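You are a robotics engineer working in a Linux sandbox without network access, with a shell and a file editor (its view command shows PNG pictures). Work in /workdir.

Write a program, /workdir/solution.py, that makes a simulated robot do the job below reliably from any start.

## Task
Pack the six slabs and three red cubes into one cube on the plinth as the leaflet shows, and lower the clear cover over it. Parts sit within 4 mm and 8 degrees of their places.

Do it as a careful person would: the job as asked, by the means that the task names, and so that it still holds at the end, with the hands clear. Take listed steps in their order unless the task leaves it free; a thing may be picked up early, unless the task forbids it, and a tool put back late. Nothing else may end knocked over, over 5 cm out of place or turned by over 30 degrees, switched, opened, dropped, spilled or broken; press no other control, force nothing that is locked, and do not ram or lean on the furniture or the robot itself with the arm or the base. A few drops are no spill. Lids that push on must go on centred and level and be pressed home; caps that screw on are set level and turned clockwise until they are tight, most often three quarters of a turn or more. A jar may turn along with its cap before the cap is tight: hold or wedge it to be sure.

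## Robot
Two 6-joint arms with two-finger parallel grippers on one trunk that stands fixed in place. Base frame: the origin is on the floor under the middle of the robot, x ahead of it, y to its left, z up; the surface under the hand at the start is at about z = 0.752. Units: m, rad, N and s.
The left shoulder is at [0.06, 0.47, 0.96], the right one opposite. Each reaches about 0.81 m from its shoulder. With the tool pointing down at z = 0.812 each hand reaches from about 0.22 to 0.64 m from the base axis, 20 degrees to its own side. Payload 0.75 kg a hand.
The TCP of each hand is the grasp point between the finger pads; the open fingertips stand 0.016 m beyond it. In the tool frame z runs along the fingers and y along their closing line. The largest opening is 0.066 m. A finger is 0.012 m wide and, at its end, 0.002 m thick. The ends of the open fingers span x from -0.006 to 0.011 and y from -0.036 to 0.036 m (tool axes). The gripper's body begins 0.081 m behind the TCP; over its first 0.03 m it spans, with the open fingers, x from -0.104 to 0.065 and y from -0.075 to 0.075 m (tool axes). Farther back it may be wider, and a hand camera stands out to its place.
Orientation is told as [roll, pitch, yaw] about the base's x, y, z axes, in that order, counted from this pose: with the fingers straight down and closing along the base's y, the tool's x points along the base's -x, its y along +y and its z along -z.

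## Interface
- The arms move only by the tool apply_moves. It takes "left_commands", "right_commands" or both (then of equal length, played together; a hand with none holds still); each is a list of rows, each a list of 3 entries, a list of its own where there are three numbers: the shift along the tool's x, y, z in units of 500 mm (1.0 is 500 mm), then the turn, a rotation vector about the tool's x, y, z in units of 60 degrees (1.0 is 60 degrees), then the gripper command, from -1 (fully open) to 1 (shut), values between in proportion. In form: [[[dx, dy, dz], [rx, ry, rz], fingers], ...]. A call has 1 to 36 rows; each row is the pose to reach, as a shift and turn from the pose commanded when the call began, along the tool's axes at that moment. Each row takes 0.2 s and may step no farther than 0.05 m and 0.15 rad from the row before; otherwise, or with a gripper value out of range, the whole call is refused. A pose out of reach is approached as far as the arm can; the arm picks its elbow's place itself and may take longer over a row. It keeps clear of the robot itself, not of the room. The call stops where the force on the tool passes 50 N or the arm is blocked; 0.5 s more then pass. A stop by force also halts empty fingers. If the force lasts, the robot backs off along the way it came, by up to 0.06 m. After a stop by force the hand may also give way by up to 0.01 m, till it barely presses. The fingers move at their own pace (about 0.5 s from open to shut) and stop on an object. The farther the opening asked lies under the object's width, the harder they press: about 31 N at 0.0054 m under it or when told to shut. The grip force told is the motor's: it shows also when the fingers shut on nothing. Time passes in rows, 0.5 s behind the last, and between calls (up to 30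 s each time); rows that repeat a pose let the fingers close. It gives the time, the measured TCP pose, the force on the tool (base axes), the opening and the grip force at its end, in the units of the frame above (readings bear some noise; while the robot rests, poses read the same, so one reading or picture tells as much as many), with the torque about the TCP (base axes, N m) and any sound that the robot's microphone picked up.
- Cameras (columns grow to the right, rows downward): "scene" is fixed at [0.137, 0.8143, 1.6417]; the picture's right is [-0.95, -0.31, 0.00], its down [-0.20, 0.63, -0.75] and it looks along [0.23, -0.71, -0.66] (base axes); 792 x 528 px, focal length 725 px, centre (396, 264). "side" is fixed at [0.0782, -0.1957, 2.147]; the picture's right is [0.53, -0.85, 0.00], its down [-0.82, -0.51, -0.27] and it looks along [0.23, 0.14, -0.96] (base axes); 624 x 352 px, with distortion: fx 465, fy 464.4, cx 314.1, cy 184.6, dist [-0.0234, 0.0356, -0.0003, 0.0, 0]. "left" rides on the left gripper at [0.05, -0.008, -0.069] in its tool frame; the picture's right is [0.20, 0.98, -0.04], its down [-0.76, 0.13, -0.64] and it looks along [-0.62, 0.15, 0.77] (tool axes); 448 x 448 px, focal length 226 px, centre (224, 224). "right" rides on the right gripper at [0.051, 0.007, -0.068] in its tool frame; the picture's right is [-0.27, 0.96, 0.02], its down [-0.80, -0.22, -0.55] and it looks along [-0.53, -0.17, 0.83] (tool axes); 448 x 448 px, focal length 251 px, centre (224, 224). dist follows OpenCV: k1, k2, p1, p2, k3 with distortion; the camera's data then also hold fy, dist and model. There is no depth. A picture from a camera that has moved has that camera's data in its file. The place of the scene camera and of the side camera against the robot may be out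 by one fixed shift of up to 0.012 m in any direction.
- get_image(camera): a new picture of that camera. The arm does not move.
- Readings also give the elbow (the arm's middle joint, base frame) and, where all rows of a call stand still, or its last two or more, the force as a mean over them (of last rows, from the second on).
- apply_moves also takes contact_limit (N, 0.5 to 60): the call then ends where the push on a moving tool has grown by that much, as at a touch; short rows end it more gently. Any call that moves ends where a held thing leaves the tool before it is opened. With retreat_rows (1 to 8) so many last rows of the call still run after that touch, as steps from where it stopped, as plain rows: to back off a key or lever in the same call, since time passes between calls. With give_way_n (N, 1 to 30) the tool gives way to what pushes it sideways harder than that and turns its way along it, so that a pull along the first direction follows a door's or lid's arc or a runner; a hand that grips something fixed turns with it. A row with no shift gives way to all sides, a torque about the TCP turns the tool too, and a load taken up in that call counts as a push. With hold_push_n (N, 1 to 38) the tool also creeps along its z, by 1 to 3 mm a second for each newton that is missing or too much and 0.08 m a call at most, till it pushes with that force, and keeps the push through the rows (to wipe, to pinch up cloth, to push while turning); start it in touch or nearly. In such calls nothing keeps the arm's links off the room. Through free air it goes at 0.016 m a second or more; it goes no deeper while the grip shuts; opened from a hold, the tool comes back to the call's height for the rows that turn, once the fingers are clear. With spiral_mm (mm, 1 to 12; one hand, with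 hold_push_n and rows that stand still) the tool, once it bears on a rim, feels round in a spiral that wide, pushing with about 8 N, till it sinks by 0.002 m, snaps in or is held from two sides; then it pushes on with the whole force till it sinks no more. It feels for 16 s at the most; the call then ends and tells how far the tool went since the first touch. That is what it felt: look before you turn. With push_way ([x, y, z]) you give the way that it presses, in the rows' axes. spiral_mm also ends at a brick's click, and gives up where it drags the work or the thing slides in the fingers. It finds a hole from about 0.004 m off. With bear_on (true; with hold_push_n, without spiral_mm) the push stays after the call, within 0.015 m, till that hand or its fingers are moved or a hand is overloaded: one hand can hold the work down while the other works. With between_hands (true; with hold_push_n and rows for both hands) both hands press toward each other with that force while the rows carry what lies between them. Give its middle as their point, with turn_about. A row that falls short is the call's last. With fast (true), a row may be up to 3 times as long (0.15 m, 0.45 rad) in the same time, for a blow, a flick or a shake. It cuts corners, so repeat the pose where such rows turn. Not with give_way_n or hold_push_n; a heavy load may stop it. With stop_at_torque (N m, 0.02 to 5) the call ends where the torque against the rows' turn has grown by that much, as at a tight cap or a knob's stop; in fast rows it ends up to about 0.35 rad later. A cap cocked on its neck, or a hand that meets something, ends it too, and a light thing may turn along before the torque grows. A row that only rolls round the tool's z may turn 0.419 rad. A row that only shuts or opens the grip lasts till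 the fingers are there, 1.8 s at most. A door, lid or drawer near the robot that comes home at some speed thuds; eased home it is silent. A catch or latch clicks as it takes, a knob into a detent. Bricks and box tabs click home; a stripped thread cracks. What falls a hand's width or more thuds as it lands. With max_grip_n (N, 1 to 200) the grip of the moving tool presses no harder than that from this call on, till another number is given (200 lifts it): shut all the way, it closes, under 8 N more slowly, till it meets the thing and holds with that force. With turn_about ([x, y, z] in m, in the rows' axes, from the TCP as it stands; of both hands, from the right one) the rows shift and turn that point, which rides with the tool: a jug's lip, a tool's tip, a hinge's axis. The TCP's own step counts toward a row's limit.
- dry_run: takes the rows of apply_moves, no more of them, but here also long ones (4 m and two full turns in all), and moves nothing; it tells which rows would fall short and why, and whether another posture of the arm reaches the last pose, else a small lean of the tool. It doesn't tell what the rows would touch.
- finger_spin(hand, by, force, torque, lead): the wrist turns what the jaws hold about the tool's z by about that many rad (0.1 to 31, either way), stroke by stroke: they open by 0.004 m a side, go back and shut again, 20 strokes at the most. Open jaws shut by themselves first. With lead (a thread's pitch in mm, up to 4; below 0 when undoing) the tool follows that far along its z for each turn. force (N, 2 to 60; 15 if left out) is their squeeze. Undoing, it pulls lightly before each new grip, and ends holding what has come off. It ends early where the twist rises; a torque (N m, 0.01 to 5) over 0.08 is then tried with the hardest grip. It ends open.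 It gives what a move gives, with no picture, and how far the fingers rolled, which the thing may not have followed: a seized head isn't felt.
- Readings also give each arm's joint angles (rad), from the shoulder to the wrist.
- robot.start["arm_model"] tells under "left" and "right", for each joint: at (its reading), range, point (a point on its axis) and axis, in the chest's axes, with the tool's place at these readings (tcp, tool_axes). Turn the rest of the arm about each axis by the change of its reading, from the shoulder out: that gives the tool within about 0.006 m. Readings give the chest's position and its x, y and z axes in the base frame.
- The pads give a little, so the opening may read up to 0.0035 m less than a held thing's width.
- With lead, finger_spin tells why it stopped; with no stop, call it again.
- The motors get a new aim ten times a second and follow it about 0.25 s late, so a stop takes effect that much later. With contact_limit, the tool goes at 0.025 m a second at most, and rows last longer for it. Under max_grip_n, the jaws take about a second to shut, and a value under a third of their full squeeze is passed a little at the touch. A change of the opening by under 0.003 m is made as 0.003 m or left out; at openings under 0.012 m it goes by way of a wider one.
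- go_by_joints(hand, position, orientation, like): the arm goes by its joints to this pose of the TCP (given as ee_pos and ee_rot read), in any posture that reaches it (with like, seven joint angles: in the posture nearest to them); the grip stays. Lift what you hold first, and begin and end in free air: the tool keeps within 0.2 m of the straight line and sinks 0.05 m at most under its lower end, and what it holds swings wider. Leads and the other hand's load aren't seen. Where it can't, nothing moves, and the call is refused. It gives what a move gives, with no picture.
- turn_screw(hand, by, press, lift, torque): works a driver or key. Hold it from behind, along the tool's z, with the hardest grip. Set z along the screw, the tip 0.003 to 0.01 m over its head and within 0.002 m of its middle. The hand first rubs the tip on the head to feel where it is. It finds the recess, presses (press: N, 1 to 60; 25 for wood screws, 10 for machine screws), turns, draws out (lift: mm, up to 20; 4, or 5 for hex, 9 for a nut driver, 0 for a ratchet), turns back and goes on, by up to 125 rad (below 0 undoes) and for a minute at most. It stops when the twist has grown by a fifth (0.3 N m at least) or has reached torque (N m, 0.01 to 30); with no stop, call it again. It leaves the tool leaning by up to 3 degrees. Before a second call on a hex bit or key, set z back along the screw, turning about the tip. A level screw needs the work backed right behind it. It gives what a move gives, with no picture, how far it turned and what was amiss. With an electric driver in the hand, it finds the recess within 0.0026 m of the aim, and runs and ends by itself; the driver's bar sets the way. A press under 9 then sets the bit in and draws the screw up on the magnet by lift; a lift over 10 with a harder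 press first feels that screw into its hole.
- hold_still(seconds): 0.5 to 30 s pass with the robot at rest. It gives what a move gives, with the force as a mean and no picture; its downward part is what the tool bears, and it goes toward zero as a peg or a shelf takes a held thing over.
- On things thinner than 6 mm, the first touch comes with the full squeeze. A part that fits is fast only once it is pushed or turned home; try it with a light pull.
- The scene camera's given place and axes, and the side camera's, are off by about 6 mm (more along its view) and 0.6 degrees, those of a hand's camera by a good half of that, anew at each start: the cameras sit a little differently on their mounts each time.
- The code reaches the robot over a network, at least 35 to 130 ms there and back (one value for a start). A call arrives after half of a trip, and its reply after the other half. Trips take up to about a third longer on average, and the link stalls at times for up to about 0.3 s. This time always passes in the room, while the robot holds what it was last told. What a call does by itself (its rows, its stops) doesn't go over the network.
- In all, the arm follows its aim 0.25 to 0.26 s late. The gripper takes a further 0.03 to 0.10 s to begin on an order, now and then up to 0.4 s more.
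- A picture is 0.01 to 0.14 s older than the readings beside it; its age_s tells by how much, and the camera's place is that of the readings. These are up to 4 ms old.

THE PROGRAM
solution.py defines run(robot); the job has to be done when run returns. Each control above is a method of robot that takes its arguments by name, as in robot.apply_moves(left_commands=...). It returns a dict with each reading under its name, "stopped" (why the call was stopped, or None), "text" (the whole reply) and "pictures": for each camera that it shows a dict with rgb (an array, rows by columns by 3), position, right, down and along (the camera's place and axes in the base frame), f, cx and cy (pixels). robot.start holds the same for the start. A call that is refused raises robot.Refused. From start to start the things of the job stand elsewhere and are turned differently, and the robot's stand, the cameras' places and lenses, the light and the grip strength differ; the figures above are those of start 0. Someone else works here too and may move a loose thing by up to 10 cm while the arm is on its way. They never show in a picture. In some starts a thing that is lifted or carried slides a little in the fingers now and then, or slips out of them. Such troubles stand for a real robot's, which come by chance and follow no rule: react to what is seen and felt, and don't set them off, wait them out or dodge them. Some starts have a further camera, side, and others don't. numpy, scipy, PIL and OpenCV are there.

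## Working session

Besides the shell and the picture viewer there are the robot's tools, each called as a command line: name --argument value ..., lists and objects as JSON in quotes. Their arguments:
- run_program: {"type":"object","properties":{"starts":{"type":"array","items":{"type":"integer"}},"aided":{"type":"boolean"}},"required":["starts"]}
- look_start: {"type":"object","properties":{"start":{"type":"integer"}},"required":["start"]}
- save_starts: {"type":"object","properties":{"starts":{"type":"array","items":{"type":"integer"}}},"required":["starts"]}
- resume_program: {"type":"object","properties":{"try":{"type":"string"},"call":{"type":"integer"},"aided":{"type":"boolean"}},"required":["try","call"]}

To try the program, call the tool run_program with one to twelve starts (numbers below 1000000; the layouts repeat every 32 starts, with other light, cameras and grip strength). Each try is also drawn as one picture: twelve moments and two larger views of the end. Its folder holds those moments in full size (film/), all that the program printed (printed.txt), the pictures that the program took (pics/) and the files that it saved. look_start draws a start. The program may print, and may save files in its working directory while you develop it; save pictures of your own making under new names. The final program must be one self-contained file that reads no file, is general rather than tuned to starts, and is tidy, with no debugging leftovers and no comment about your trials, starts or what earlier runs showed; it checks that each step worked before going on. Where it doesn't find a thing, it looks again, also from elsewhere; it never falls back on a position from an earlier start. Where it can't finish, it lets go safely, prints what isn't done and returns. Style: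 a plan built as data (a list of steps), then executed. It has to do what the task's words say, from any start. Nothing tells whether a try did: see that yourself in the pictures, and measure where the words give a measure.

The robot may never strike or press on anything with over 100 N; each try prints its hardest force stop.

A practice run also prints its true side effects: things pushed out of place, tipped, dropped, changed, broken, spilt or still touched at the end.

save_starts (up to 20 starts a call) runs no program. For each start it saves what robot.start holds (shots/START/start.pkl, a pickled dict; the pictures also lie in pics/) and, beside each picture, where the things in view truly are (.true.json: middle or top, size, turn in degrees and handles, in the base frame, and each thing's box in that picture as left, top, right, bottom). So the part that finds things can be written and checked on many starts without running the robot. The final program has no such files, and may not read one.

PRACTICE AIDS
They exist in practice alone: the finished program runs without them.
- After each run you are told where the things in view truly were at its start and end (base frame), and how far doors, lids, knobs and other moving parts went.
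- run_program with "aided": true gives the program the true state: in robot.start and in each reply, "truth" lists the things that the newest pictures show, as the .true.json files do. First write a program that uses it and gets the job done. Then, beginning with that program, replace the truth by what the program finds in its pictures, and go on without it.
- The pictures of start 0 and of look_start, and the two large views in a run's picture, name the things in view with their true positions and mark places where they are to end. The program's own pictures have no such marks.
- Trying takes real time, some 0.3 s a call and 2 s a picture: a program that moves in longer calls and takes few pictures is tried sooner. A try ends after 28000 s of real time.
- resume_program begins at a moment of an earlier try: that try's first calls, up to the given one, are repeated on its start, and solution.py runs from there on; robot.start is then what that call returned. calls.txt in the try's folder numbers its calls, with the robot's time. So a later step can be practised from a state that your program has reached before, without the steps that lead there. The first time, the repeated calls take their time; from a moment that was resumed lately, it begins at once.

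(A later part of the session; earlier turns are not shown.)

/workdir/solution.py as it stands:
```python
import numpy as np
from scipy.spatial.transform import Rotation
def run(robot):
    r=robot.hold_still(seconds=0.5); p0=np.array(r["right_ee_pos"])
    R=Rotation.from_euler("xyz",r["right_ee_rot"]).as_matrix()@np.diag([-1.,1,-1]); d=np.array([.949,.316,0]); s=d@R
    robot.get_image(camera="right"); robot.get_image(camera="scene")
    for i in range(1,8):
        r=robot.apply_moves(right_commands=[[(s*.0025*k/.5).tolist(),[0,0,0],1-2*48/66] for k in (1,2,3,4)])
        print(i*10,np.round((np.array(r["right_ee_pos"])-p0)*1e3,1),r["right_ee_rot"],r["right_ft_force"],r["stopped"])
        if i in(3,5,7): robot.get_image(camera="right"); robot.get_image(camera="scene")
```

```bash
cd /workdir && cat src/d_arm.py && cat src/a_geometry.py
```

```text
# -------------------------------------------------------------------------------------- arms

class Arm(Hand):
    """Moves a hand to true poses, allowing for the friction and the sag of its joints."""

    # How far each joint rests from its command after turning backward and forward (rad); for the
    # shoulder, per metre that the wrist stands out.
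    LAG = np.array([(1.5, 90, 15, 3.3, 3.5, 3.5), (-2, 11, -1, -2.1, -4.5, -3.2)]) * 1e-3

    def __init__(self, robot, belief, side):
        super().__init__(belief, robot.start, side)
        self.robot, self.sign = robot, 1 if side == "left" else -1
        self.command, self.forward = self.linkage.angles, np.ones(6, int)
        self.grip, self.rest = -1.0, pose((0.3, 0.43 * self.sign, TABLE_GUESS + 0.24), FINGERS_DOWN)
        self.shoulder, elbow, wrist = self.linkage.points[[1, 2, 4]]
        self.length = norm(elbow - self.shoulder) + norm(wrist - elbow)
        self.wrist = carry(inverse(self.linkage.tcp), wrist)

    def stretch(self, goal):
        """How much of the arm's length a pose takes."""
        return norm(carry(goal, self.wrist) - self.shoulder) / self.length

    def drawn_in(self, goal):
        """The pose, shifted level toward the shoulder if that is needed to reach it."""
        arm = carry(goal, self.wrist) - self.shoulder
        allowed = np.sqrt((0.99 * self.length) ** 2 - arm[2] ** 2)
        return moved(goal, arm * (X + Y) * min(0, allowed / norm(arm[:2]) - 1))

    def solve(self, goal, near=None):
        """The joint readings at which the tool truly has this pose, or None."""
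        linkage = self.linkage
        if near is None:
            near = linkage.zero.copy()
            a, b = (carry(tool, self.wrist) - self.shoulder for tool in (linkage.tcp, goal))
            near[0] += (np.arctan2(b[1], b[0]) - np.arctan2(a[1], a[0])) * linkage.axes[0, 2]
            rest = inverse(linkage.forward(near)[0]) @ goal
            roll = np.arctan2(rest[1, 0] - rest[0, 1], rest[0, 0] + rest[1, 1])
            near[5] = (near[5] + roll * (linkage.axes[5] @ linkage.tcp[:3, 2]) + np.pi) % (2 * np.pi) - np.pi
        angles = linkage.backward(goal @ inverse(self.tool.value), near + linkage.value)
        return None if angles is None else angles - linkage.value

    def reaches(self, goal, bend=0.6):
        """Whether a pose is well inside the arm's range, with the wrist bent at least so far."""
        angles = self.solve(goal) if self.stretch(goal) < 0.98 else None
        low, high = self.linkage.limits.T + np.outer((1, -1), (0.2, 0.05, 0.2, 0.2, 0.2, 0.2))
        return angles is not None and angles[4] > bend and all((low < angles) & (angles < high))

    def bulk(self):
        """Points on the gripper's body and the camera, in the tool's frame."""
        body = grid(np.linspace(-104, 65, 12), np.linspace(-75, 75, 11), (-81,)) * MM
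        return np.vstack([body, carry(self.bracket, grid((-20, 0, 20), (-20, 0, 20), (-20, 2)) * MM)])

    def hull(self, opening):
        """Points on the whole hand, in the tool's frame."""
        depths = np.r_[0:24:3, 24:96:8] * MM
        return np.vstack([finger_points(opening, -1, depths), finger_points(opening, 1, depths), self.bulk()])

    def take(self, reading):
        self.opening = reading[self.side + "_grip_width"]
        self.follow(self.told(reading), np.array(reading[self.side + "_joint angles"])[Linkage.JOINTS])
        return reading["stopped"]

    def go_by_joints(self, told, **options):
        """Goes to a pose as the readings tell it. After this the command is known exactly."""
        rolls = Rotation.from_matrix(told[:3, :3] @ FINGERS_DOWN).as_euler("xyz")
        self.take(self.robot.go_by_joints(hand=self.side, position=told[:3, 3].tolist(),
                                          orientation=rolls.tolist(), **options))
        self.command = self.linkage.backward(told, self.linkage.angles)

    def settle(self):
        """Commands the present pose anew: a stop, or a row that falls short, shifts the robot's own command."""
        command = self.linkage.angles - self.LAG[self.forward, range(6)] * self.loads(self.linkage.angles)
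        self.go_by_joints(self.linkage.forward(command)[0], like=np.insert(command, 2, 0).tolist())

    def loads(self, angles):
        arm = carry(self.linkage.forward(angles)[0], self.wrist) - self.shoulder
        return np.array([1, norm(arm[:2]), 1, 1, 1, 1])

    def send(self, commands):
        """Plays joint commands, one to a row."""
        for first in range(0, len(commands), 21):
            part, back = commands[first:first + 21], inverse(self.linkage.forward(self.command)[0])
            steps = [twist(np.eye(4), back @ self.linkage.forward(angles)[0]) for angles in part]
            rows = [[(step[:3] / 0.5).tolist(), (step[3:] / (60 * DEG)).tolist(), self.grip] for step in steps]
            stopped = self.take(self.robot.apply_moves(**{self.side + "_commands": rows}))
            self.command = part[-1]
            trace("sent", self)
            if stopped or abs(self.command - self.linkage.angles).max() > 0.12:
                trace("stopped", stopped)
                self.settle()
                raise Setback(stopped or f"the {self.side} arm did not get there")

    def in_rows(self, start, end):
        """Joint commands that lead from one to another in steps that a row can make."""
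        step = twist(self.linkage.forward(start)[0], self.linkage.forward(end)[0])
        if norm(step[:3]) < 0.045 and norm(step[3:]) < 0.14 and abs(end - start).max() < 0.3:
            return [end]
        return self.in_rows(start, (start + end) / 2) + self.in_rows((start + end) / 2, end)

    def run(self, path):
        """Leads the joints along a path. Where one turns back, its friction is taken up first."""
        commands, last = [self.command], self.linkage.angles
        for angles in path:
            forward = np.where(abs(angles - last) > 3e-4, angles > last, self.forward)
            lags = self.LAG[forward, range(6)] * self.loads(angles)
            for aim in [last - lags] * any(forward[1:3] != self.forward[1:3]) + [angles - lags]:
                commands += self.in_rows(commands[-1], aim)
            self.forward, last = forward, angles
        trace("aim", self, "run", last)
        self.send(commands[1:])

    def trim(self, point, shift, sag):
        """Shifts a point of the tool a little, by the joints that slip most evenly."""
        screws = self.linkage.forward(self.linkage.angles)[1]
        slopes, ease = screws[:3] + np.cross(screws[3:].T, point).T, np.array([0.7, 0, 0, 0.5, 1, 0])
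        turns = np.eye(6)[1] * (shift[2] + 0.5 * MM) / slopes[2, 1] * (not -1.2 * MM < shift[2] < sag)
        turns += ease * (np.linalg.pinv(slopes[:2] * ease) @ (shift - slopes @ turns)[:2])
        forward = np.where(abs(turns) > 8e-4, turns > 0, self.forward)
        play = (self.LAG[self.forward, range(6)] - self.LAG[forward, range(6)]) * self.loads(self.linkage.angles)
        self.forward = forward
        trace("aim", self, "trim", self.linkage.angles + turns)
        self.send([self.command + 0.8 * (turns + play)])

    def sink(self, depth):
        """Lets the shoulder down, so that the hand comes to bear lightly on what is under it."""
        turn = np.eye(6)[1] * depth / self.loads(self.linkage.angles)[1]
        self.send([self.command + turn / 2, self.command + turn])

    def line(self, goal, start, step):
        """Joint angles along the straight way from a posture to a pose."""
        end = self.solve(goal)
        if end is None or end[4] < 0.35 or norm(end - np.clip(end, *self.linkage.limits.T)) > 0.1:
            raise Setback(f"the {self.side} arm does not reach there")
        a, b = (self.linkage.forward(angles)[0] for angles in (start, end))
        turn = max(norm(twist(a, b)[3:]), abs(end[5] - start[5]) - abs(end[0] - start[0]))
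        path = []
        for share in np.linspace(0, 1, int(max(norm(b[:3, 3] - a[:3, 3]) / step, turn / 0.12)) + 2)[1:]:
            near = start + share * (end - start)
            between = pose(a[:3, 3] + share * (b - a)[:3, 3], self.linkage.forward(near)[0][:3, :3])
            angles = self.linkage.backward(between, near) if self.stretch(between) < 0.99 else None
            path.append(near if angles is None else angles)
        return path

    def move(self, *goals, step=25 * MM):
        """Goes straight from pose to pose."""
        path = [self.linkage.angles]
        for goal in goals:
            path += self.line(self.drawn_in(goal), path[-1], step)
        self.run(path[1:])

    def set_opening(self, opening):
        self.grip = float(np.clip(1 - 2 * opening / WIDEST, -1, 1))
        self.send([self.command] * 2)


"""Packs the block cube on its plinth as the leaflet shows and lowers the cover over it.

The hand cameras follow the edges of all things of the job, and one Kalman filter holds their
poses together with the errors of the arms. The plinth is drawn into easy reach of both hands,
packed step by step, covered and pushed back. Each step is looked at before the next begins.
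"""
import itertools
from collections import namedtuple

import cv2
import numpy as np
from scipy.linalg import block_diag
from scipy.spatial.transform import Rotation

MM = 0.001
DEG = np.pi / 180
X, Y, Z = np.eye(3)
FINGERS_DOWN = np.diag([-1.0, 1.0, -1.0])
CUBE_TURNS = Rotation.create_group("O").as_matrix().round()
inverse = np.linalg.inv
norm = np.linalg.norm


class Setback(Exception):
    """A move did not have the wanted result; the step may be tried again."""


# ---------------------------------------------------------------------------------- geometry

def rotation(vector):
    return cv2.Rodrigues(np.asarray(vector, float))[0]


def pose(position=(0, 0, 0), axes=np.eye(3)):
    matrix = np.eye(4)
    matrix[:3, :3], matrix[:3, 3] = axes, position
    return matrix


def carry(matrix, points):
    """Points given in a pose's own frame, in the frame that the pose is given in."""
    return np.asarray(points) @ matrix[:3, :3].T + matrix[:3, 3]


def moved(matrix, shift=(0, 0, 0), turn=(0, 0, 0)):
    """The pose shifted, and turned about its own origin."""
    return pose(matrix[:3, 3] + shift, rotation(turn) @ matrix[:3, :3])


def twist(start, end):
    """The shift and the turn, six numbers, that lead from one pose to another."""
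    turn = Rotation.from_matrix(end[:3, :3] @ start[:3, :3].T).as_rotvec()
    return np.r_[end[:3, 3] - start[:3, 3], turn]


def unit(vectors):
    return vectors / np.maximum(norm(vectors, axis=-1, keepdims=True), 1e-12)


def heading_of(vector):
    return np.arctan2(vector[1], vector[0])


def grid(*values):
    return np.stack(np.meshgrid(*values, indexing="ij"), -1).reshape(-1, len(values))


def box_distance(points, half):
    """Signed distance of points from a box about the origin."""
    beyond = np.abs(points) - half
    return norm(np.maximum(beyond, 0), axis=-1) + np.minimum(beyond.max(-1), 0)


# ------------------------------------------------------------------------------------ shapes
# The kit's proportions; its true size is one common factor, which is measured.

CELL = 24 * MM
PLAY = 0.2 * MM
PLINTH_HALF, PLINTH_HEIGHT = 55 * MM, 24 * MM
RECESS_HALF, RIM_HEIGHT = 36.4 * MM, 4 * MM
COVER_HALF, COVER_HEIGHT, COVER_TRIM = 41.6 * MM, 75.2 * MM, 4 * MM
KNOB_RADIUS, KNOB_TOP = 11.8 * MM, 101.2 * MM
BOARD_HALF, BOARD_BORDER = np.array([85, 98, 5.4]) * MM, 5 * MM
FINGERTIP, PAD_MIDDLE, PAD_HALF, WIDEST = 15.5 * MM, 3.7 * MM, 5 * MM, 66 * MM
FLARE = {-1: 0.35, 1: 0.22}  # how a finger widens behind its tip, toward the tool's -x and +x

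LIGHT, DARK, RED, GREEN, BLUE, GOLD = CONTRAST_BITS = 1 << np.arange(6)
HUES = {"red": RED, "green": GREEN, "blue": BLUE, "cream": GOLD}

# An edge joins two faces, which leave it along "wing" and "other". "contrast" holds the ways in
# which its first face may stand out. A faint edge counts only while its second face, which is
# "depth" wide, is seen broadly enough to part it from the next edge.
Edge = namedtuple("Edge", "start end wing other contrast bevel depth", defaults=(0, 1e3))
# "patch" is the level rectangle, as middle and half sizes, that shows a thing's colour from above.
Shape = namedtuple("Shape", "edges solids half patch")


def shape(edges, solids, half, patch=None):
    return Shape(Edge(*map(np.array, zip(*edges))), np.reshape(solids, (-1, 2, 3)), half, patch or (half * Z, half))


def box_between(corner, opposite):
    """A box as its middle and its half sizes."""
    return (corner + opposite) / 2, abs(corner - opposite) / 2


def sides(half):
    """For each side of a rectangle: its outward direction and its two ends."""
    for out, along in ((X, Y), (Y, X), (-X, Y), (-Y, X)):
        yield out, (out - along) * half, (out + along) * half


def block_shape(colour, cells):
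    half = np.array(cells) * CELL / 2 - PLAY * (X + Y)
    bright, up, bevel = HUES[colour] | LIGHT, half * Z, 0.5 * MM
    edges = []
    for out, a, b in sides(half):
        edges.append(Edge(a + up, b + up, -out, -Z, bright, bevel))
        edges.append(Edge(a - up, b - up, -out, Z, bright | DARK, bevel, 2 * half[2]))
    for corner in grid((-1, 1), (-1, 1), (0,)):
        edges.append(Edge(corner * half - up, corner * half + up, -corner * X, -corner * Y,
                          bright | DARK, bevel))
    return shape(edges, [(np.zeros(3), half)], half)


def plinth_shape():
    half = np.array([PLINTH_HALF, PLINTH_HALF, PLINTH_HEIGHT / 2])
    top, floor, bevel = half * Z, (half[2] - RIM_HEIGHT) * Z, 0.7 * MM
    edges, solids = [], [(-RIM_HEIGHT / 2 * Z, half - RIM_HEIGHT / 2 * Z)]
    for (out, a, b), (_, c, d) in zip(sides(PLINTH_HALF), sides(RECESS_HALF)):
        edges.append(Edge(a + top, b + top, -out, -Z, LIGHT, bevel))
        edges.append(Edge(c + top, d + top, out, -Z, LIGHT | DARK | RED | GREEN, bevel))
        solids.append(box_between(a + top, d + floor))
    return shape(edges, solids, half)


def board_shape():
    top, edges = BOARD_HALF * Z, []
    for (out, a, b), (_, c, d) in zip(sides(BOARD_HALF), sides(BOARD_HALF - BOARD_BORDER)):
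        edges.append(Edge(a + top, b + top, -out, -Z, LIGHT, 0.7 * MM))
        edges.append(Edge(c + top, d + top, out, out, LIGHT))
    return shape(edges, [(np.zeros(3), BOARD_HALF)], BOARD_HALF)


def cover_shape(axis):
    """The gold trim above and below, with the knob toward an axis. The walls mirror so much that they hide things."""
    half = np.where(axis, COVER_HEIGHT / 2, COVER_HALF)
    knob = np.where(axis, (KNOB_TOP - COVER_HEIGHT) / 2, KNOB_RADIUS)
    top, foot = half * Z, (COVER_TRIM - half[2]) * Z
    inner, crown = ((foot, 1.4 * MM), knob * Z) if axis is Z else ((-top, COVER_TRIM), knob * (0.3, 0, 0.5))
    edges, solids = [], [((half + knob) * axis, knob)]
    for level, inset, wing, other in ((top, 0, -1, -Z), (top, COVER_TRIM, 1, -Z),
                                      (foot, -0.6 * MM, -1, -Z), (*inner, 1, Z)):
        for out, a, b in sides(half - inset):
            edges.append(Edge(a + level, b + level, wing * out, other, GOLD | LIGHT))
    solids += [box_between(a + top, b - top - 3 * MM * out) for out, a, b in sides(half)]
    return shape(edges, solids, half, (solids[0][0] + crown, 0.7 * knob))


def finger_shape(opening):
    """The straight edges near the fingertips, in the tool's frame."""
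    ends = np.array([(-0.9, 0, 16), (-14.8, 3.75, -24), (0, 0, 15.1), (8, 0, 15.1),
                     (8.8, 1, 16), (14.4, 13.5, -12)]) * MM
    edges = []
    for side in (-1, 1):
        a, b, c, d, e, f = ends * (1, side, 1) + (side * opening / 2 - 0.5 * MM) * Y
        edges += [Edge(a, b, X, X, DARK), Edge(c, d, -Z, -Z, DARK), Edge(e, f, -X, -X, DARK)]
    return shape(edges, [], np.zeros(3))


def finger_points(opening, side, depths):
    """Points on the surface of one finger, at these distances behind its tip."""
    across, out, depth = grid((-1, -0.5, 0, 0.5, 1), (0, 1), depths).T
    half_width = PAD_HALF + np.where(across > 0, FLARE[1], FLARE[-1]) * depth
    thickness = 1.5 * MM + 0.45 * depth
    return np.c_[PAD_MIDDLE + across * half_width, side * (opening / 2 + out * thickness),
                 FINGERTIP - depth]


STANDING, LYING = (2, 1, 2), (2, 2, 1)
FORMS = {"board": [board_shape()], "plinth": [plinth_shape()], "cover": [cover_shape(Z), cover_shape(X)],
         "red": [block_shape("red", (1, 1, 1))],
         "green": [block_shape("green", STANDING), block_shape("green", LYING)],
         "blue": [block_shape("blue", STANDING), block_shape("blue", LYING)],
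         "cream": [block_shape("cream", LYING), block_shape("cream", STANDING)]}
KIT = {"blue": 2, "green": 2, "plinth": 1, "cover": 1, "cream": 2, "red": 3, "board": 2}
FLAT = ("board", "plinth")
TABLE_GUESS = 0.752
ROBOT_PLATE = np.array([(0, 0, 0.7), (0.175, 0.7, 0.139)])
WORK_AREA = np.array([(0.2, -0.5), (0.72, 0.55)])
```

```bash
cd /workdir && cat src/b_belief.py && cat dev/build.sh dev/final.sh dev/resume.sh dev/lib.py; ls dev; ls runs | tail -20
```

```text
# ------------------------------------------------------------------------------------ belief

def spread(across, up, tilt, turn):
    """The covariance of a pose, from deviations in mm and degrees."""
    return np.diag([across * MM, across * MM, up * MM, tilt * DEG, tilt * DEG, turn * DEG]) ** 2


# How a thing may move: in any way, flat on what bears it, or hardly at all.
LOOSE, LEVEL, WEDGED = spread(1, 0.7, 1, 1.5), spread(1, 0.02, 0.02, 0.8), spread(0.1, 0.02, 0.02, 0.1)


def screw_map(frame):
    """Takes a shift and turn in a frame's axes to a twist about the base's origin."""
    axes = frame[:3, :3]
    return np.block([[axes, np.cross(frame[:3, 3], axes.T).T], [0 * axes, axes]])


class Belief:
    """A Kalman filter over the errors of all uncertain values and frames."""

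    def __init__(self):
        self.items, self.cov = [], np.zeros((0, 0))

    def add(self, item, cov):
        start = len(self.cov)
        self.items.append(item)
        self.cov = block_diag(self.cov, cov)
        return slice(start, len(self.cov))

    def state(self):
        return [item.value for item in self.items], self.cov.copy()

    def restore(self, state):
        self.cov = state[1].copy()
        for item, value in zip(self.items, state[0]):
            item.value = value

    def correct(self, change):
        for item in self.items:
            item.correct(change[item.span])

    def solve(self, rows, misses, weights):
        """The change that these measurements ask for, and the covariance after them."""
        weighted = rows.T * weights
        cov = np.linalg.solve(np.eye(len(self.cov)) + self.cov @ (weighted @ rows), self.cov)
        return cov @ (weighted @ misses), (cov + cov.T) / 2


class Value:
    def __init__(self, belief, value, cov):
        self.belief, self.value = belief, value
        self.span = belief.add(self, cov)

    def correct(self, change):
        self.value = self.value + change

    def rows(self):
        return np.eye(len(self.belief.cov))[self.span]

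    def cov(self):
        return self.belief.cov[self.span, self.span]

    def widened(self, cov):
        """A covariance of this value as one of the whole state."""
        return self.rows().T @ cov @ self.rows()

    def loosen(self, cov):
        self.belief.cov += self.widened(cov)

    def reset(self, value, cov, memory=0.0):
        """Begins anew at this value; "memory" is the share of the old error that stays."""
        self.value = value
        self.belief.cov[self.span] *= memory
        self.belief.cov[:, self.span] *= memory
        self.loosen(cov)

    def pin(self, indices, misses, deviations):
        """Takes in that some entries are known to be off by these amounts."""
        change, self.belief.cov = self.belief.solve(
            self.rows()[indices], np.array(misses), np.array(deviations) ** -2.0)
        self.belief.correct(change)


class Frame(Value):
    """An uncertain pose within a parent frame."""

    def __init__(self, belief, parent, value, cov):
        super().__init__(belief, value, cov)
        self.parent = parent

    def correct(self, change):
        self.value = moved(self.value, change[:3], change[3:])

    def ground(self):
        return self.parent.place() if self.parent else np.eye(4)

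    def place(self):
        return self.ground() @ self.value

    def lever(self):
        return screw_map(self.ground() @ pose(self.value[:3, 3]))

    def motion(self):
        """How the frame moves with each entry of the filter's state."""
        return self.lever() @ self.rows() + (self.parent.motion() if self.parent else 0)

    def attach(self, parent):
        """From now on the frame moves with this parent."""
        relative = self.motion() - parent.motion()
        self.value, self.parent = inverse(parent.place()) @ self.place(), parent
        step = np.eye(len(self.belief.cov))
        step[self.span] = np.linalg.solve(self.lever(), relative)
        self.belief.cov = step @ self.belief.cov @ step.T


class Body(Frame):
    """A thing of the job. Its frame lies in its middle."""

    def __init__(self, kind, parent, form, size):
        super().__init__(parent.belief, parent, np.eye(4), np.zeros((6, 6)))
        self.kind, self.shape, self.size = kind, form, size
        self.known, self.seen_from, self.missed, self.hues = False, [], 0, {}
        self.freedom = self.full_freedom = LEVEL if kind in FLAT else LOOSE

    def half(self):
        return self.shape.half * self.size.value

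    def wander(self, amount):
        """The covariance of a move by about so many mm and degrees."""
        return amount ** 2 * self.freedom

    def fitting_turns(self, form):
        """The quarter turns after which the body fills the same room as one of this shape; level ones, if any."""
        turns = [turn for turn in CUBE_TURNS if norm(abs(turn) @ self.shape.half - form.half) < MM
                 and norm(turn @ self.shape.solids[0, 0] - form.solids[0, 0]) < MM]
        return [turn for turn in turns if turn[2, 2] == 1] or turns

    def upright(self, form, seat):
        """Names the axes anew for a seat in which the body has this shape; returns the seat in those axes."""
        turn = pose(axes=max(self.fitting_turns(form), key=lambda turn: seat[2, :3] @ turn[2]).T)
        self.value, self.shape = self.value @ turn, form
        return seat @ turn

    def corners(self):
        return grid((-1, 1), (-1, 1), (-1, 1)) * self.half()


class Linkage(Value):
    """An arm's six joints; the uncertain value is what their readings are off by."""

    JOINTS = [0, 1, 3, 4, 5, 6]

    def __init__(self, belief, start, side):
        super().__init__(belief, np.zeros(6), np.diag([0.6, 0.7, 1.0, 1.5, 2.0, 2.5]) ** 2 * DEG ** 2)
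        model = start["arm_model"][side]
        chest = pose(start["chest position"], np.transpose(start["chest axes"]))
        self.zero, self.limits, points, axes = (
            np.array(model[name])[self.JOINTS] for name in ("at", "range", "point", "axis"))
        self.points, self.axes = carry(chest, points), unit(axes @ chest[:3, :3].T)
        self.tcp = chest @ pose(model["tcp"], Rotation.from_matrix(model["tool_axes"]).as_matrix().T)
        self.angles = self.zero

    def forward(self, angles):
        """The tool's pose, and each joint's twist about the base's origin."""
        link, points, axes = np.eye(4), [], []
        for point, axis, turn in zip(self.points, self.axes, angles - self.zero):
            points.append(carry(link, point))
            axes.append(link[:3, :3] @ axis)
            turned = rotation(axis * turn)
            link = link @ pose(point - turned @ point, turned)
        return link @ self.tcp, np.c_[np.cross(points, axes), axes].T

    def backward(self, goal, angles):
        """The angles near the given ones that bring the tool to the goal, or None."""
        for _ in range(25):
            tool, screws = self.forward(angles)
            miss = twist(tool, goal)
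            if norm(miss) < 1e-6:
                return angles
            step = np.linalg.solve(screws, screw_map(pose(tool[:3, 3])) @ miss)
            angles = angles + step * min(1, 0.5 / np.abs(step).max())
        return None

    def place(self):
        return self.forward(self.angles + self.value)[0]

    def motion(self):
        return self.forward(self.angles + self.value)[1] @ self.rows()


class Hand:
    """What is known of one hand: where its tool and its camera are and how wide it is open."""

    SLACK = spread(1.2, 1.2, 0.5, 0.4)
    JITTER = spread(0.35, 0.35, 0.12, 0.12)

    def __init__(self, belief, start, side):
        self.side = side
        self.linkage = Linkage(belief, start, side)
        self.tool = Frame(belief, self.linkage, np.eye(4), self.SLACK)
        self.bracket = inverse(self.told(start)) @ camera_pose(start["pictures"][side])
        self.depthwise = np.r_[self.bracket[:3, 2] * 4.5 * MM, 0, 0, 0]
        self.camera = Frame(belief, self.tool, self.bracket,
                            spread(2.5, 2.5, 0.25, 0.25) + np.outer(self.depthwise, self.depthwise))
        self.opening = start[side + "_grip_width"]
        self.fingers = Body("fingers", self.tool, None, Value(belief, np.ones(3), np.zeros((3, 3))))

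    def told(self, reading):
        """The tool's pose as a reading tells it."""
        axes = Rotation.from_euler("xyz", reading[self.side + "_ee_rot"]).as_matrix()
        return pose(reading[self.side + "_ee_pos"], axes @ FINGERS_DOWN)

    def follow(self, told, near=None):
        """Takes in a new told pose. The farther the arm went, the more its slack has changed."""
        angles = self.linkage.backward(told, self.linkage.angles if near is None else near)
        travel = norm((angles - self.linkage.angles) * (5, 5, 4, 2, 2, 1.2))
        memory = np.exp(-travel)
        slack = memory * twist(np.eye(4), self.tool.value)
        self.tool.reset(moved(np.eye(4), slack[:3], slack[3:]),
                        (1 - memory ** 2) * self.SLACK + min(1, 0.1 + 30 * travel) * self.JITTER, memory)
        self.linkage.angles = angles


def camera_pose(picture):
    axes = np.transpose([picture["right"], picture["down"], picture["along"]])
    return pose(picture["position"], Rotation.from_matrix(axes).as_matrix())


cd /workdir; cat src/*.py dev/tail.py > solution.py; python3 -m py_compile solution.py && wc -l src/*.py | tail -1
cd /workdir; cat src/*.py | grep -v '^ *trace(' | python3 -c "
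import sys,re
s=sys.stdin.read()
s=re.sub(r'\n+(# -{10,})',r'\n\n\n\1',s)
open('solution.py','w').write(s.rstrip()+'\n')"; python3 -m py_compile solution.py && wc -l solution.py; grep -n trace solution.py
# resume.sh RUN N [experiment.py] : dev solution that starts from the belief at picture N of RUN
cd /workdir; bash dev/build.sh; sed -n '/^class Dummy/,/^def picture/p' dev/lib.py >> solution.py
cat >> solution.py <<EOT
RealJob = Job
def resumed(robot):
    global Job
    Job = RealJob
    L, S = load_run('$1'); j = restore(L, S[$2]); j.robot = robot; r = robot.hold_still(seconds=0.5)
    for a in j.arms: a.robot = robot; a.take(r); a.grip = float(np.clip(1 - 2 * a.opening / WIDEST, -1, 1)); a.settle()
    for b in j.scene.bodies: b.seen_from = [X, Y, Z]
    j.origin = restore(L, S[14]).plinth.place(); j.calibrated = j.drawn = True; DEV['job'] = j
    experiment(j, robot)
    return j
Job = resumed
def experiment(j, robot): pass
EOT
[ -n "$3" ] && cat $3 >> solution.py; python3 -m py_compile solution.py
import sys,glob,time,pickle,os
sys.path.insert(0,'/workdir'); sys.path.insert(0,'/workdir/exp')
TR=[]
def trace(*a): TR.append(a)
for _f in sorted(glob.glob('/workdir/'+os.environ.get('SRC','src')+'/*.py')): exec(compile(open(_f).read(),_f,'exec'))
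from mont import mont
np.set_printoptions(suppress=True,linewidth=220,precision=3)
COL=dict(red=(0,0,255),green=(0,255,0),blue=(255,128,0),cream=(255,0,255),board=(255,255,0),plinth=(0,255,255),cover=(255,255,255),fingers=(0,128,255))
def draw(scene,view,text='',z=2,bodies=None):
    im=cv2.resize(np.uint8(255*(view.colours[...,::-1]/255)**.75),None,fx=z,fy=z,interpolation=cv2.INTER_CUBIC)
    B=scene.known() if bodies is None else bodies
    if B:
        S,_=scene.sample(view,B)
        if len(S.points):
            m,su,_=view.measure(S,2.5)
            for u,o,ok in zip(view.project(S.points),S.owner,(su>.5)&(abs(m)<1.5)):
                cv2.circle(im,tuple(np.int32(((u+.5)*z-.5).round()).tolist()),1,(0,255,0) if ok else (255,0,255),-1)
    cv2.putText(im,text,(3,16),0,.55,(0,255,255),1)
    return im
class Dummy:
    Refused=RuntimeError
    def __init__(s,start): s.start=start
def load_run(run):
    L=pickle.load(open(f'/workdir/runs/{run}/log.pkl','rb')); return L,{s['n']:s for s in L['snaps']}
def restore(L,s,job=None):
    job=job or Job(Dummy(L['start'])); it=job.belief.items
    job.belief.restore(s['state'])
    for i,p in zip(it,s['parents']):
        if p is not None: i.parent=it[p]
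    for b,(k,f) in zip(job.scene.bodies,s['bodies']): b.known=k; b.shape=FORMS[b.kind][f]
    job.scene.sought=s.get('sought')
    for b,l in zip(job.scene.bodies,s.get('free',s.get('level',[]))): b.freedom=(LOOSE,LEVEL,WEDGED)[int(l)]
    for a,(ang,o) in zip(job.arms,s['arms']): a.linkage.angles=ang; a.opening=o
    job.arm=[a for a in job.arms if a.side==s['arm']][0]
    job.held=next((b for b in job.scene.bodies if b.parent is job.arm.tool),None)
    return job
def picture(s): return dict(s['pic'],rgb=cv2.imdecode(s['png'],1))
a_ctrl.py
a_read.py
all_survey.sh
brief.sh
build.sh
e1.py
ed.py
ends.sh
final.sh
leaf.py
lib.py
mv.py
raw.py
resume.sh
seg.py
show.py
sum.py
t1.py
t2.py
t3.py
t4.py
t_av.py
t_board.py
t_cal.py
t_cal2.py
t_cedge.py
t_col.py
t_core.py
t_cov.py
t_cz.py
t_end.py
t_ent.py
t_entry.py
t_faces.py
t_faces2.py
t_fall.py
t_fall2.py
t_false.py
t_feas.py
t_fit.py
t_held.py
t_hue.py
t_inside.py
t_knob.py
t_lag.py
t_lag2.py
t_lagmax.py
t_lying.py
t_map.py
t_mem.py
t_path.py
t_push.py
t_pushes.py
t_rej.py
t_rep.py
t_ret.py
t_rim.py
t_rows.py
t_slip.py
t_stats.py
t_stats2.py
t_sunk.py
t_survey.py
t_top.py
t_true.py
t_tz.py
t_wb.py
t_why.py
t_yaw.py
tail.py
tr.py
x_ctrl.py
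x_mess.py
023_start50
024_start197
024_start200
024_start201
024_start202
024_start203
024_start51
024_start52
024_start53
025_start224
025_start225
025_start227
025_start231
025_start233
025_start237
025_start238
025_start239
025_start51
025_start52
026_start239
```

```bash
cd /workdir && bash dev/build.sh; ls -la runs/025_start239 runs/026_start239; grep -n -i "route\|shove\|step\b" runs/025_start239/trace.txt | cut -c1-260 | head -60
```

```text
 1867 total
runs/025_start239:
total 1924
drwxr-xr-x   2 agent agent    4096 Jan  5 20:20 .
drwxr-xr-x 152 agent agent    4096 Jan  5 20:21 ..
-rw-r--r--   1 agent agent   23837 Jan  1  1970 calls.txt
-rw-r--r--   1 agent agent 1776941 Jan  1  1970 film.png
-rw-r--r--   1 agent agent      64 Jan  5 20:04 printed.txt
-rw-r--r--   1 agent agent  103262 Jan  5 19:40 solution.py
-rw-r--r--   1 agent agent   45491 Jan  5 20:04 trace.txt

runs/026_start239:
total 1764
drwxr-xr-x   4 agent agent    4096 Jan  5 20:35 .
drwxr-xr-x 152 agent agent    4096 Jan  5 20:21 ..
-rw-r--r--   1 agent agent   20001 Jan  1  1970 calls.txt
drwxr-xr-x   2 agent agent    4096 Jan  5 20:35 film
-rw-r--r--   1 agent agent 1757312 Jan  1  1970 film.png
drwxr-xr-x   2 agent agent    4096 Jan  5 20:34 pics
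-rw-r--r--   1 agent agent     470 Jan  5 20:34 printed.txt
-rw-r--r--   1 agent agent     677 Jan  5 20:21 solution.py
1:STEP find the things of the job call 0 k 1.000
16:STEP draw the plinth into reach call 61 k 1.070
19:  route [518.9 13.8] [344.9 19.8] [344.9 19.8]
33:STEP draw the plinth into reach call 83 k 1.072
41:  route [485.2 7.5] [341.2 19.5] [341.2 19.5]
57:STEP draw the plinth into reach call 130 k 1.072
60:  route [361.5 -0.8] [343.5 17.2] [343.5 17.2]
64:STEP draw the plinth into reach call 139 k 1.071
71:  route [288.2 49.7] [342.2 19.7] [342.2 19.7]
81:STEP draw the plinth into reach call 176 k 1.070
84:  route [315.5 31.3] [339.5 19.3] [339.5 19.3]
94:STEP draw the plinth into reach call 201 k 1.070
97:  route [319.2 29.3] [343.2 17.3] [343.2 17.3]
107:STEP draw the plinth into reach call 226 k 1.070
110:  route [322.3 27.8] [340.3 15.8] [340.3 15.8]
120:STEP draw the plinth into reach call 251 k 1.070
123:  route [326.7 23.0] [338.7 17.0] [338.7 17.0]
133:STEP pack the cream part at cell (1, 0, 0) call 276 k 1.070
159:STEP pack the red part at cell (0, 0, 0) call 312 k 1.070
199:STEP pack the red part at cell (1, 1, 1) call 365 k 1.068
223:STEP pack the green part at cell (1, 2, 0) call 397 k 1.068
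233:STEP pack the green part at cell (1, 2, 0) call 408 k 1.067
255:STEP pack the green part at cell (1, 2, 0) call 447 k 1.067
292:STEP pack the blue part at cell (0, 1, 0) call 508 k 1.066
302:STEP pack the blue part at cell (0, 1, 0) call 519 k 1.066
341:STEP pack the cream part at cell (0, 1, 2) call 581 k 1.065
365:STEP pack the green part at cell (0, 0, 1) call 615 k 1.065
383:STEP pack the green part at cell (0, 0, 1) call 647 k 1.065
409:STEP pack the blue part at cell (2, 0, 1) call 683 k 1.065
437:STEP pack the red part at cell (2, 2, 2) call 721 k 1.065
465:STEP lower the cover over the cube call 757 k 1.065
531:STEP push the plinth back to where it stood call 833 k 1.065
532:   shove right cover [23.7  7.9 -0. ] 4.999784837727226 0.038 [ 31.4  13.6 -94. ]
540:STEP push the plinth back to where it stood call 850 k 1.064
541:   shove right cover [23.7  7.9 -0. ] 4.999866148395118 0.038 [ 31.1  14.2 -94. ]
549:STEP push the plinth back to where it stood call 867 k 1.064
550:   shove right cover [23.7  7.9 -0. ] 4.999859925434851 0.038 [ 31.3  13.8 -94. ]
558:STEP push the plinth back to where it stood call 884 k 1.064
559:   shove right cover [23.7  7.9 -0. ] 4.999861545234652 0.038 [ 31.4  13.4 -94. ]
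567:STEP push the plinth back to where it stood call 901 k 1.064
568:   shove right cover [23.7  8.  -0. ] 4.829592747977012 0.038 [ 31.4  13.7 -94. ]
576:STEP push the plinth back to where it stood call 918 k 1.064
577:   shove right cover [23.7  7.9 -0. ] 4.999883332749264 0.038 [ 31.3  13.8 -94. ]
585:STEP push the plinth back to where it stood call 935 k 1.064
586:   shove right cover [23.7  7.9 -0. ] 4.99987587978719 0.038 [ 31.3  13.7 -94. ]
594:STEP push the plinth back to where it stood call 952 k 1.064
595:   shove right cover [23.7  7.9 -0. ] 4.999888225127951 0.038 [ 31.3  13.8 -94. ]
603:STEP push the plinth back to where it stood call 969 k 1.064
604:   shove right cover [23.7  7.9 -0. ] 4.9999192966168575 0.038 [ 31.3  13.7 -94. ]
612:STEP centre the cover call 986 k 1.064
```

```bash
cd /workdir && cat dev/tail.py; cat dev/t_push.py | head -40; cat dev/ends.sh; grep -n "def clearance" -A22 src/c_vision.py
```

```text
# ======================= development wrapper (not part of the final program)
import pickle, traceback
np.set_printoptions(suppress=True, linewidth=200, precision=1)
DEV = dict(n=0, calls=0, snaps=[], truth={}, notes=[], job=None, moves=[])
def f1(a, k=1e3): return '[' + ' '.join('%.1f' % v for v in np.ravel(a) * k) + ']'
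def snapshot(w):
    it = w.belief.items
    return dict(state=w.belief.state(), parents=[it.index(i.parent) if getattr(i, 'parent', None) else None for i in it], arm=w.arm.side,
                bodies=[(b.known, [f is b.shape for f in FORMS[b.kind]].index(True)) for b in w.scene.bodies], sought=w.scene.sought, free=[[b.freedom is f for f in (LOOSE, LEVEL, WEDGED)].index(True) for b in w.scene.bodies],
                arms=[(a.linkage.angles, a.opening) for a in w.arms], truth=DEV.get('last'), call=DEV['calls'])
def overlay(scene, view, text):
    im = np.uint8(255 * (view.colours[..., ::-1] / 255) ** .75).copy()
    if scene.known():
        S, _ = scene.sample(view, scene.known())
        if len(S.points):
            m, su, _ = view.measure(S, 2.5)
            for u, ok in zip(view.project(S.points), (su > .5) & (abs(m) < 1.5)):
                cv2.circle(im, tuple(np.int32(u.round()).tolist()), 1, (0, 255, 0) if ok else (255, 0, 255), -1)
    cv2.putText(im, text, (3, 16), 0, .55, (0, 255, 255), 1)
    return im
def true_report(job):
    T = DEV.get('last')
    if not T: return
    pl = [t for t in T if 'plinth' in t['name']]
    if not pl: return
    pl = pl[0]; P = job.plinth.place(); yaw = np.degrees(np.arctan2(P[1, 0], P[0, 0])); yaw += (pl['yaw'] - yaw + 45) % 90 - 45
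    k = job.scene.size.value[0]; out = []
    for t in T:
        kind = 'cover' if 'cover' in t['name'] else t['name'].split()[0]
        d = (np.array(t['centre']) - pl['centre']) @ rotation(yaw * DEG * Z)
        if norm(d[:2]) < .06 and kind in ('red', 'green', 'blue', 'cream', 'cover'):
            i, e = min([(i, d - job.seat(p)[:3, 3]) for i, p in enumerate(LEAFLET) if p.colour == kind] or [(9, d - .0626 * k * Z)], key=lambda q: norm(q[1]))
            out.append((i, '%s%s y%.0f t%d' % (kind[0:2], f1(e), (t['yaw'] - yaw + 45) % 90 - 45, (t['tilt'] + 45) % 90 - 45)))
    print('  TRUE', f1(pl['centre'][:2]), ' '.join(o for _, o in sorted(out)))
def trace(kind, *a):
    if kind == 'picture':
        if DEV['n'] > 420: raise RuntimeError('dev cut')
        DEV['n'] += 1; DEV['notes'] = []; DEV['snaps'].append(dict(snapshot(a[0]), n=DEV['n'], pic={k: v for k, v in a[1].items() if k != 'rgb'}, png=cv2.imencode('.png', a[1]['rgb'])[1]))
    elif kind == 'track': DEV['notes'].append(' '.join('%s%d/%d' % (b.kind[:2], m.share * 10, m.found * 10) for b, m in zip(a[1], a[2]) if m.share))
    elif kind == 'again':
        if not a[3] or a[2].found > a[3] + .08: DEV['notes'].append('AGAIN %s %.2f/%.2f>%.2f/%d' % (a[1].kind, a[2].share, a[3], a[2].found, a[2].edges))
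    elif kind == 'find':
        if a[2].found > .75 and a[2].share > .5: DEV['notes'].append('F:%s%d/%d/%d' % (a[1].kind[:3], a[2].share * 10, a[2].found * 100, a[2].edges))
    elif kind == 'plausible': DEV['notes'].append('P%.1f,%.2f,%.0f' % (a[1], a[2], a[3] * 1e3))
    elif kind == 'best': DEV['best'] = a
    elif kind == 'aim': DEV['moves'].append(dict(side=a[0].side, kind=a[1], aim=a[2], q0=a[0].linkage.angles, c0=a[0].command, fw=a[0].forward, n=DEV['n'], held=bool(DEV['job'].held)))
    elif kind == 'sent':
        if DEV['moves'] and DEV['moves'][-1]['n'] == DEV['n']: DEV['moves'][-1].update(q1=a[0].linkage.angles, c1=a[0].command, load=a[0].loads(a[0].command)[1])
    elif kind == 'looked':
        w = a[0]; print('   #%d c%d %s k%d' % (DEV['n'], DEV['calls'], w.arm.side[0], len(w.scene.known())), ' | '.join(dict.fromkeys(DEV['notes'])))
        DEV['snaps'][-1]['jpg'] = cv2.imencode('.jpg', overlay(w.scene, View(a[1], w.arm), str(DEV['n'])), [1, 92])[1]
    elif kind == 'steer':
        w = DEV['job']; print('      miss', f1(a[0]), f1(a[1], 1 / DEG), *(('held', f1(w.held.value[:3, 3]), f1(w.held.value[:2, 2], 1 / DEG)) if w.held else ()))
    elif kind == 'grip' and not a[0]: print('  no grip')
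    elif kind == 'grip':
        a = DEV['best']; g = a[1]; print('  grip', g.arm.side, g.body.kind, f1(g.body.place()[:3, 3]), 'lean %.0f %.0f' % (np.degrees(np.arccos(min(1, -a[2][2, 2]))), np.degrees(np.arcsin(a[3][2, 0]))), 'w', f1([g.width, g.opening]), 'cost %.1f' % a[4])
    elif kind == 'gripped': print('  gripped', f1([a[0].width, a[1]]))
    elif kind == 'calibrate': print('  calibrate', a[0].side, f1(sorted(r[0] for r in a[1]), 20), f1(twist(a[0].bracket, a[0].camera.value)))
    elif kind == 'weed': DEV['notes'] += ['WEED'] * (not a[0].known)
    elif kind == 'route': print('  route', f1(DEV['job'].plinth.place()[:2, 3]), *[f1(p[:2, 3]) for p in a[0]])
    elif kind == 'audit':
        j = a[0]; ms = [(p.colour, j.misfit(j.occupant(p, .012, 9), j.seat(p))) for p in LEAFLET if j.occupant(p, .012, 9)] + [('co', j.misfit(j.cover, j.cover_seat()))] * (j.cover in j.on_plinth())
        print('  SEEN', f1(j.plinth.place()[:2, 3]), ' '.join('%s%s y%.0f t%.0f' % (c[:2], f1(m[:3]), m[5] / DEG, norm(m[3:5]) / DEG) for c, m in ms)); true_report(j)
    elif kind == 'step':
        DEV['job'] = a[0]; print('STEP', a[1].name, 'call', DEV['calls'], 'k %.3f' % a[0].scene.size.value[0])
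    else: print('  ', kind, *a)
class Spy:
    def __init__(self, robot): self.robot = robot
    def __getattr__(self, name):
        f = getattr(self.robot, name)
        if name in ('start', 'Refused'): return f
        def call(**kw):
            DEV['calls'] += 1; r = f(**kw)
            if r.get('truth') and name == 'get_image': DEV['last'] = r['truth']
            if name != 'get_image' and 'short' in r['text']: print('   SHORT', [l for l in r['text'].split('\n') if 'short' in l])
            return r
        return call
real_run = run
def run(robot):
    try: real_run(Spy(robot))
    except Exception: print(traceback.format_exc())
    finally:
        st = {k: v for k, v in robot.start.items() if k != 'pictures'}; st['pictures'] = {c: {k: v for k, v in p.items() if k != 'rgb'} for c, p in robot.start['pictures'].items()}
        pickle.dump(dict(start=st, snaps=DEV['snaps'], moves=DEV['moves']), open('log.pkl', 'wb'))
        LOGF.close(); builtins.print('done', DEV['n'], '%dMB' % (resource.getrusage(0).ru_maxrss / 1024), LAST[-1][:150])
import builtins
import faulthandler, resource; LOGF = open('trace.txt', 'w', buffering=1); faulthandler.enable(LOGF); LAST = ['']
def print(*a):
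    builtins.print(*a, file=LOGF); LAST.append(' '.join(map(str, a)).strip().split('\n')[-1])
from lib import *
L,S=load_run('012_start13'); j=restore(L,S[28]); rng=np.random.default_rng(1)
for b in j.scene.bodies:
    if b.kind not in('plinth','cover'): b.known=False
j.cover.parent=j.plinth
class Stop(Exception): pass
def use(a): raise Stop
j.use=use
for k,floor in ((.93,.742),(1.07,.742),(1.0,.752)):
  j.scene.size.value=np.ones(3)*k; j.table.value=pose(floor*Z); j.cover.value=j.cover_seat()
  for x in (.30,.31,.32,.33):
    row=''
    for yaw in range(0,90,6):
        j.plinth.value=pose((x,0,.012*k),rotation(yaw*DEG*Z))
        try:
            for i,h in enumerate((.012,.024,.038)): j.shove(j.cover,moved(j.cover.place(),.025*X),h,j.plinth)
            row+='.'
        except Stop: row+=str(i)
        TR.clear()
    print(k,floor,x,row)
# ends.sh PREFIX : per run the setbacks and the last true state
cd /workdir; for r in runs/$1_start*; do echo "$(basename $r) $(grep TRUE $r/trace.txt | tail -1 | python3 -c "
import re,sys,math
l=sys.stdin.read(); m=re.findall(r'([a-z]{2})\[(\S+) (\S+) (\S+)\] y(\S+) t(\S+)',l)
print(len(m),'worst part %.1f'%max(math.hypot(*map(float,a[1:4])) for a in m if a[0]!='co'),'cover',['%.1f'%math.hypot(*map(float,a[1:4])) for a in m if a[0]=='co'],'yaw',max(abs(int(a[4])) for a in m))") $(python3 dev/sum.py $(basename $r) | grep -e SETBACK -e 'Not done' | sed 's/SETBACK: //' | cut -c1-48 | tr '\n' ';')"; done
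464:    def clearance(self, points, ignore=()):
465-        """How far points are from the nearest known body; the least over the last axis."""
466-        least = box_distance(points - ROBOT_PLATE[0], ROBOT_PLATE[1])
467-        for body in self.known():
468-            if body not in ignore:
469-                local = carry(inverse(body.place()), points)
470-                for middle, half in body.shape.solids * body.size.value:
471-                    least = np.minimum(least, box_distance(local - middle, half))
472-                if body.kind == "cover":
473-                    least = np.minimum(least, box_distance(local, body.half()))
474-        return least.min(-1)
475-
476-
```

```bash
cd /workdir && sed -n 16,133p runs/025_start239/trace.txt | cut -c1-150 | grep -v '^   #'; sed -n 128,142p runs/025_start239/calls.txt
```

```text
STEP draw the plinth into reach call 61 k 1.070
  route [518.9 13.8] [344.9 19.8] [344.9 19.8]
  grip right plinth [518.9 13.8 756.7] lean 18 18 w [19.9 33.9] cost 0.6
      miss [-0.2 0.0 0.3] [0.6 0.0 -0.2]
      miss [0.4 -1.9 -1.7] [-0.0 -0.2 -0.4]
      miss [-1.5 -1.2 -1.9] [-0.0 0.2 -0.1]
      miss [-0.7 -0.3 -1.9] [0.2 -0.1 -0.1]
  gripped [19.9 19.2]
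   stopped stopped in row 14 (right hand): the held thing left the tool; the commanded pose is now the measured one
Setback in 'draw the plinth into reach': stopped in row 14 (right hand): the held thing left the tool; the commanded pose is now the measured one
STEP draw the plinth into reach call 83 k 1.072
  route [485.2 7.5] [341.2 19.5] [341.2 19.5]
  grip right plinth [485.2 7.5 754.5] lean 10 10 w [19.9 33.9] cost 0.3
      miss [-1.5 -0.3 -1.7] [-0.2 0.5 -0.1]
      miss [-2.2 -0.8 -2.3] [-0.2 0.3 0.2]
      miss [-2.2 -0.9 -2.2] [-0.2 0.3 0.4]
      miss [-1.8 -0.7 -2.2] [-0.2 0.3 0.4]
      miss [-0.8 -0.2 -2.4] [0.1 0.1 0.3]
  gripped [19.9 19.6]
STEP draw the plinth into reach call 130 k 1.072
  route [361.5 -0.8] [343.5 17.2] [343.5 17.2]
  grip right plinth [361.5 -0.8 753.2] lean 0 0 w [19.9 33.9] cost 0.0
Setback in 'draw the plinth into reach': the plinth thing is no longer where it was
STEP draw the plinth into reach call 139 k 1.071
  route [288.2 49.7] [342.2 19.7] [342.2 19.7]
  grip right plinth [288.2 49.7 753.4] lean 0 0 w [19.9 33.9] cost 0.0
      miss [-0.0 -0.0 -0.2] [-0.0 -0.2 0.0]
      miss [-0.0 -0.3 -1.8] [-0.2 -0.1 -0.0]
  gripped [19.9 19.6]
STEP draw the plinth into reach call 176 k 1.070
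  route [315.5 31.3] [339.5 19.3] [339.5 19.3]
  grip right plinth [315.5 31.3 753.3] lean 0 0 w [19.9 33.9] cost 0.0
      miss [1.1 -0.2 -0.4] [-0.2 -0.1 0.0]
      miss [0.7 -0.2 -1.7] [-0.4 -0.0 -0.1]
  gripped [19.9 19.6]
STEP draw the plinth into reach call 201 k 1.070
  route [319.2 29.3] [343.2 17.3] [343.2 17.3]
  grip right plinth [319.2 29.3 753.3] lean 0 0 w [19.9 33.9] cost 0.0
      miss [0.6 0.2 -0.1] [0.1 -0.2 -0.0]
      miss [-0.8 0.7 -1.8] [-0.2 0.0 -0.1]
  gripped [19.9 19.6]
STEP draw the plinth into reach call 226 k 1.070
  route [322.3 27.8] [340.3 15.8] [340.3 15.8]
  grip right plinth [322.3 27.8 753.3] lean 0 0 w [19.9 33.9] cost 0.0
      miss [0.4 -0.2 -0.2] [-0.2 -0.1 -0.0]
      miss [0.3 -0.6 -1.7] [-0.3 -0.0 -0.1]
  gripped [19.9 19.6]
STEP draw the plinth into reach call 251 k 1.070
  route [326.7 23.0] [338.7 17.0] [338.7 17.0]
  grip right plinth [326.7 23.0 753.3] lean 0 0 w [19.9 33.9] cost 0.0
      miss [0.5 0.4 -0.6] [-0.0 -0.2 -0.1]
      miss [-0.1 -0.6 -1.7] [-0.2 -0.1 0.2]
  gripped [19.9 19.6]
STEP pack the cream part at cell (1, 0, 0) call 276 k 1.070
128 212.0 s get_image
129 215.8 s apply_moves
130 215.9 s get_image
131 217.0 s go_by_joints
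132 218.2 s apply_moves
133 218.4 s get_image
134 222.1 s apply_moves
135 222.3 s get_image
136 224.1 s go_by_joints
137 227.1 s apply_moves
138 227.3 s get_image
139 229.1 s apply_moves
140 230.0 s go_by_joints
141 232.2 s apply_moves
142 233.5 s apply_moves
```

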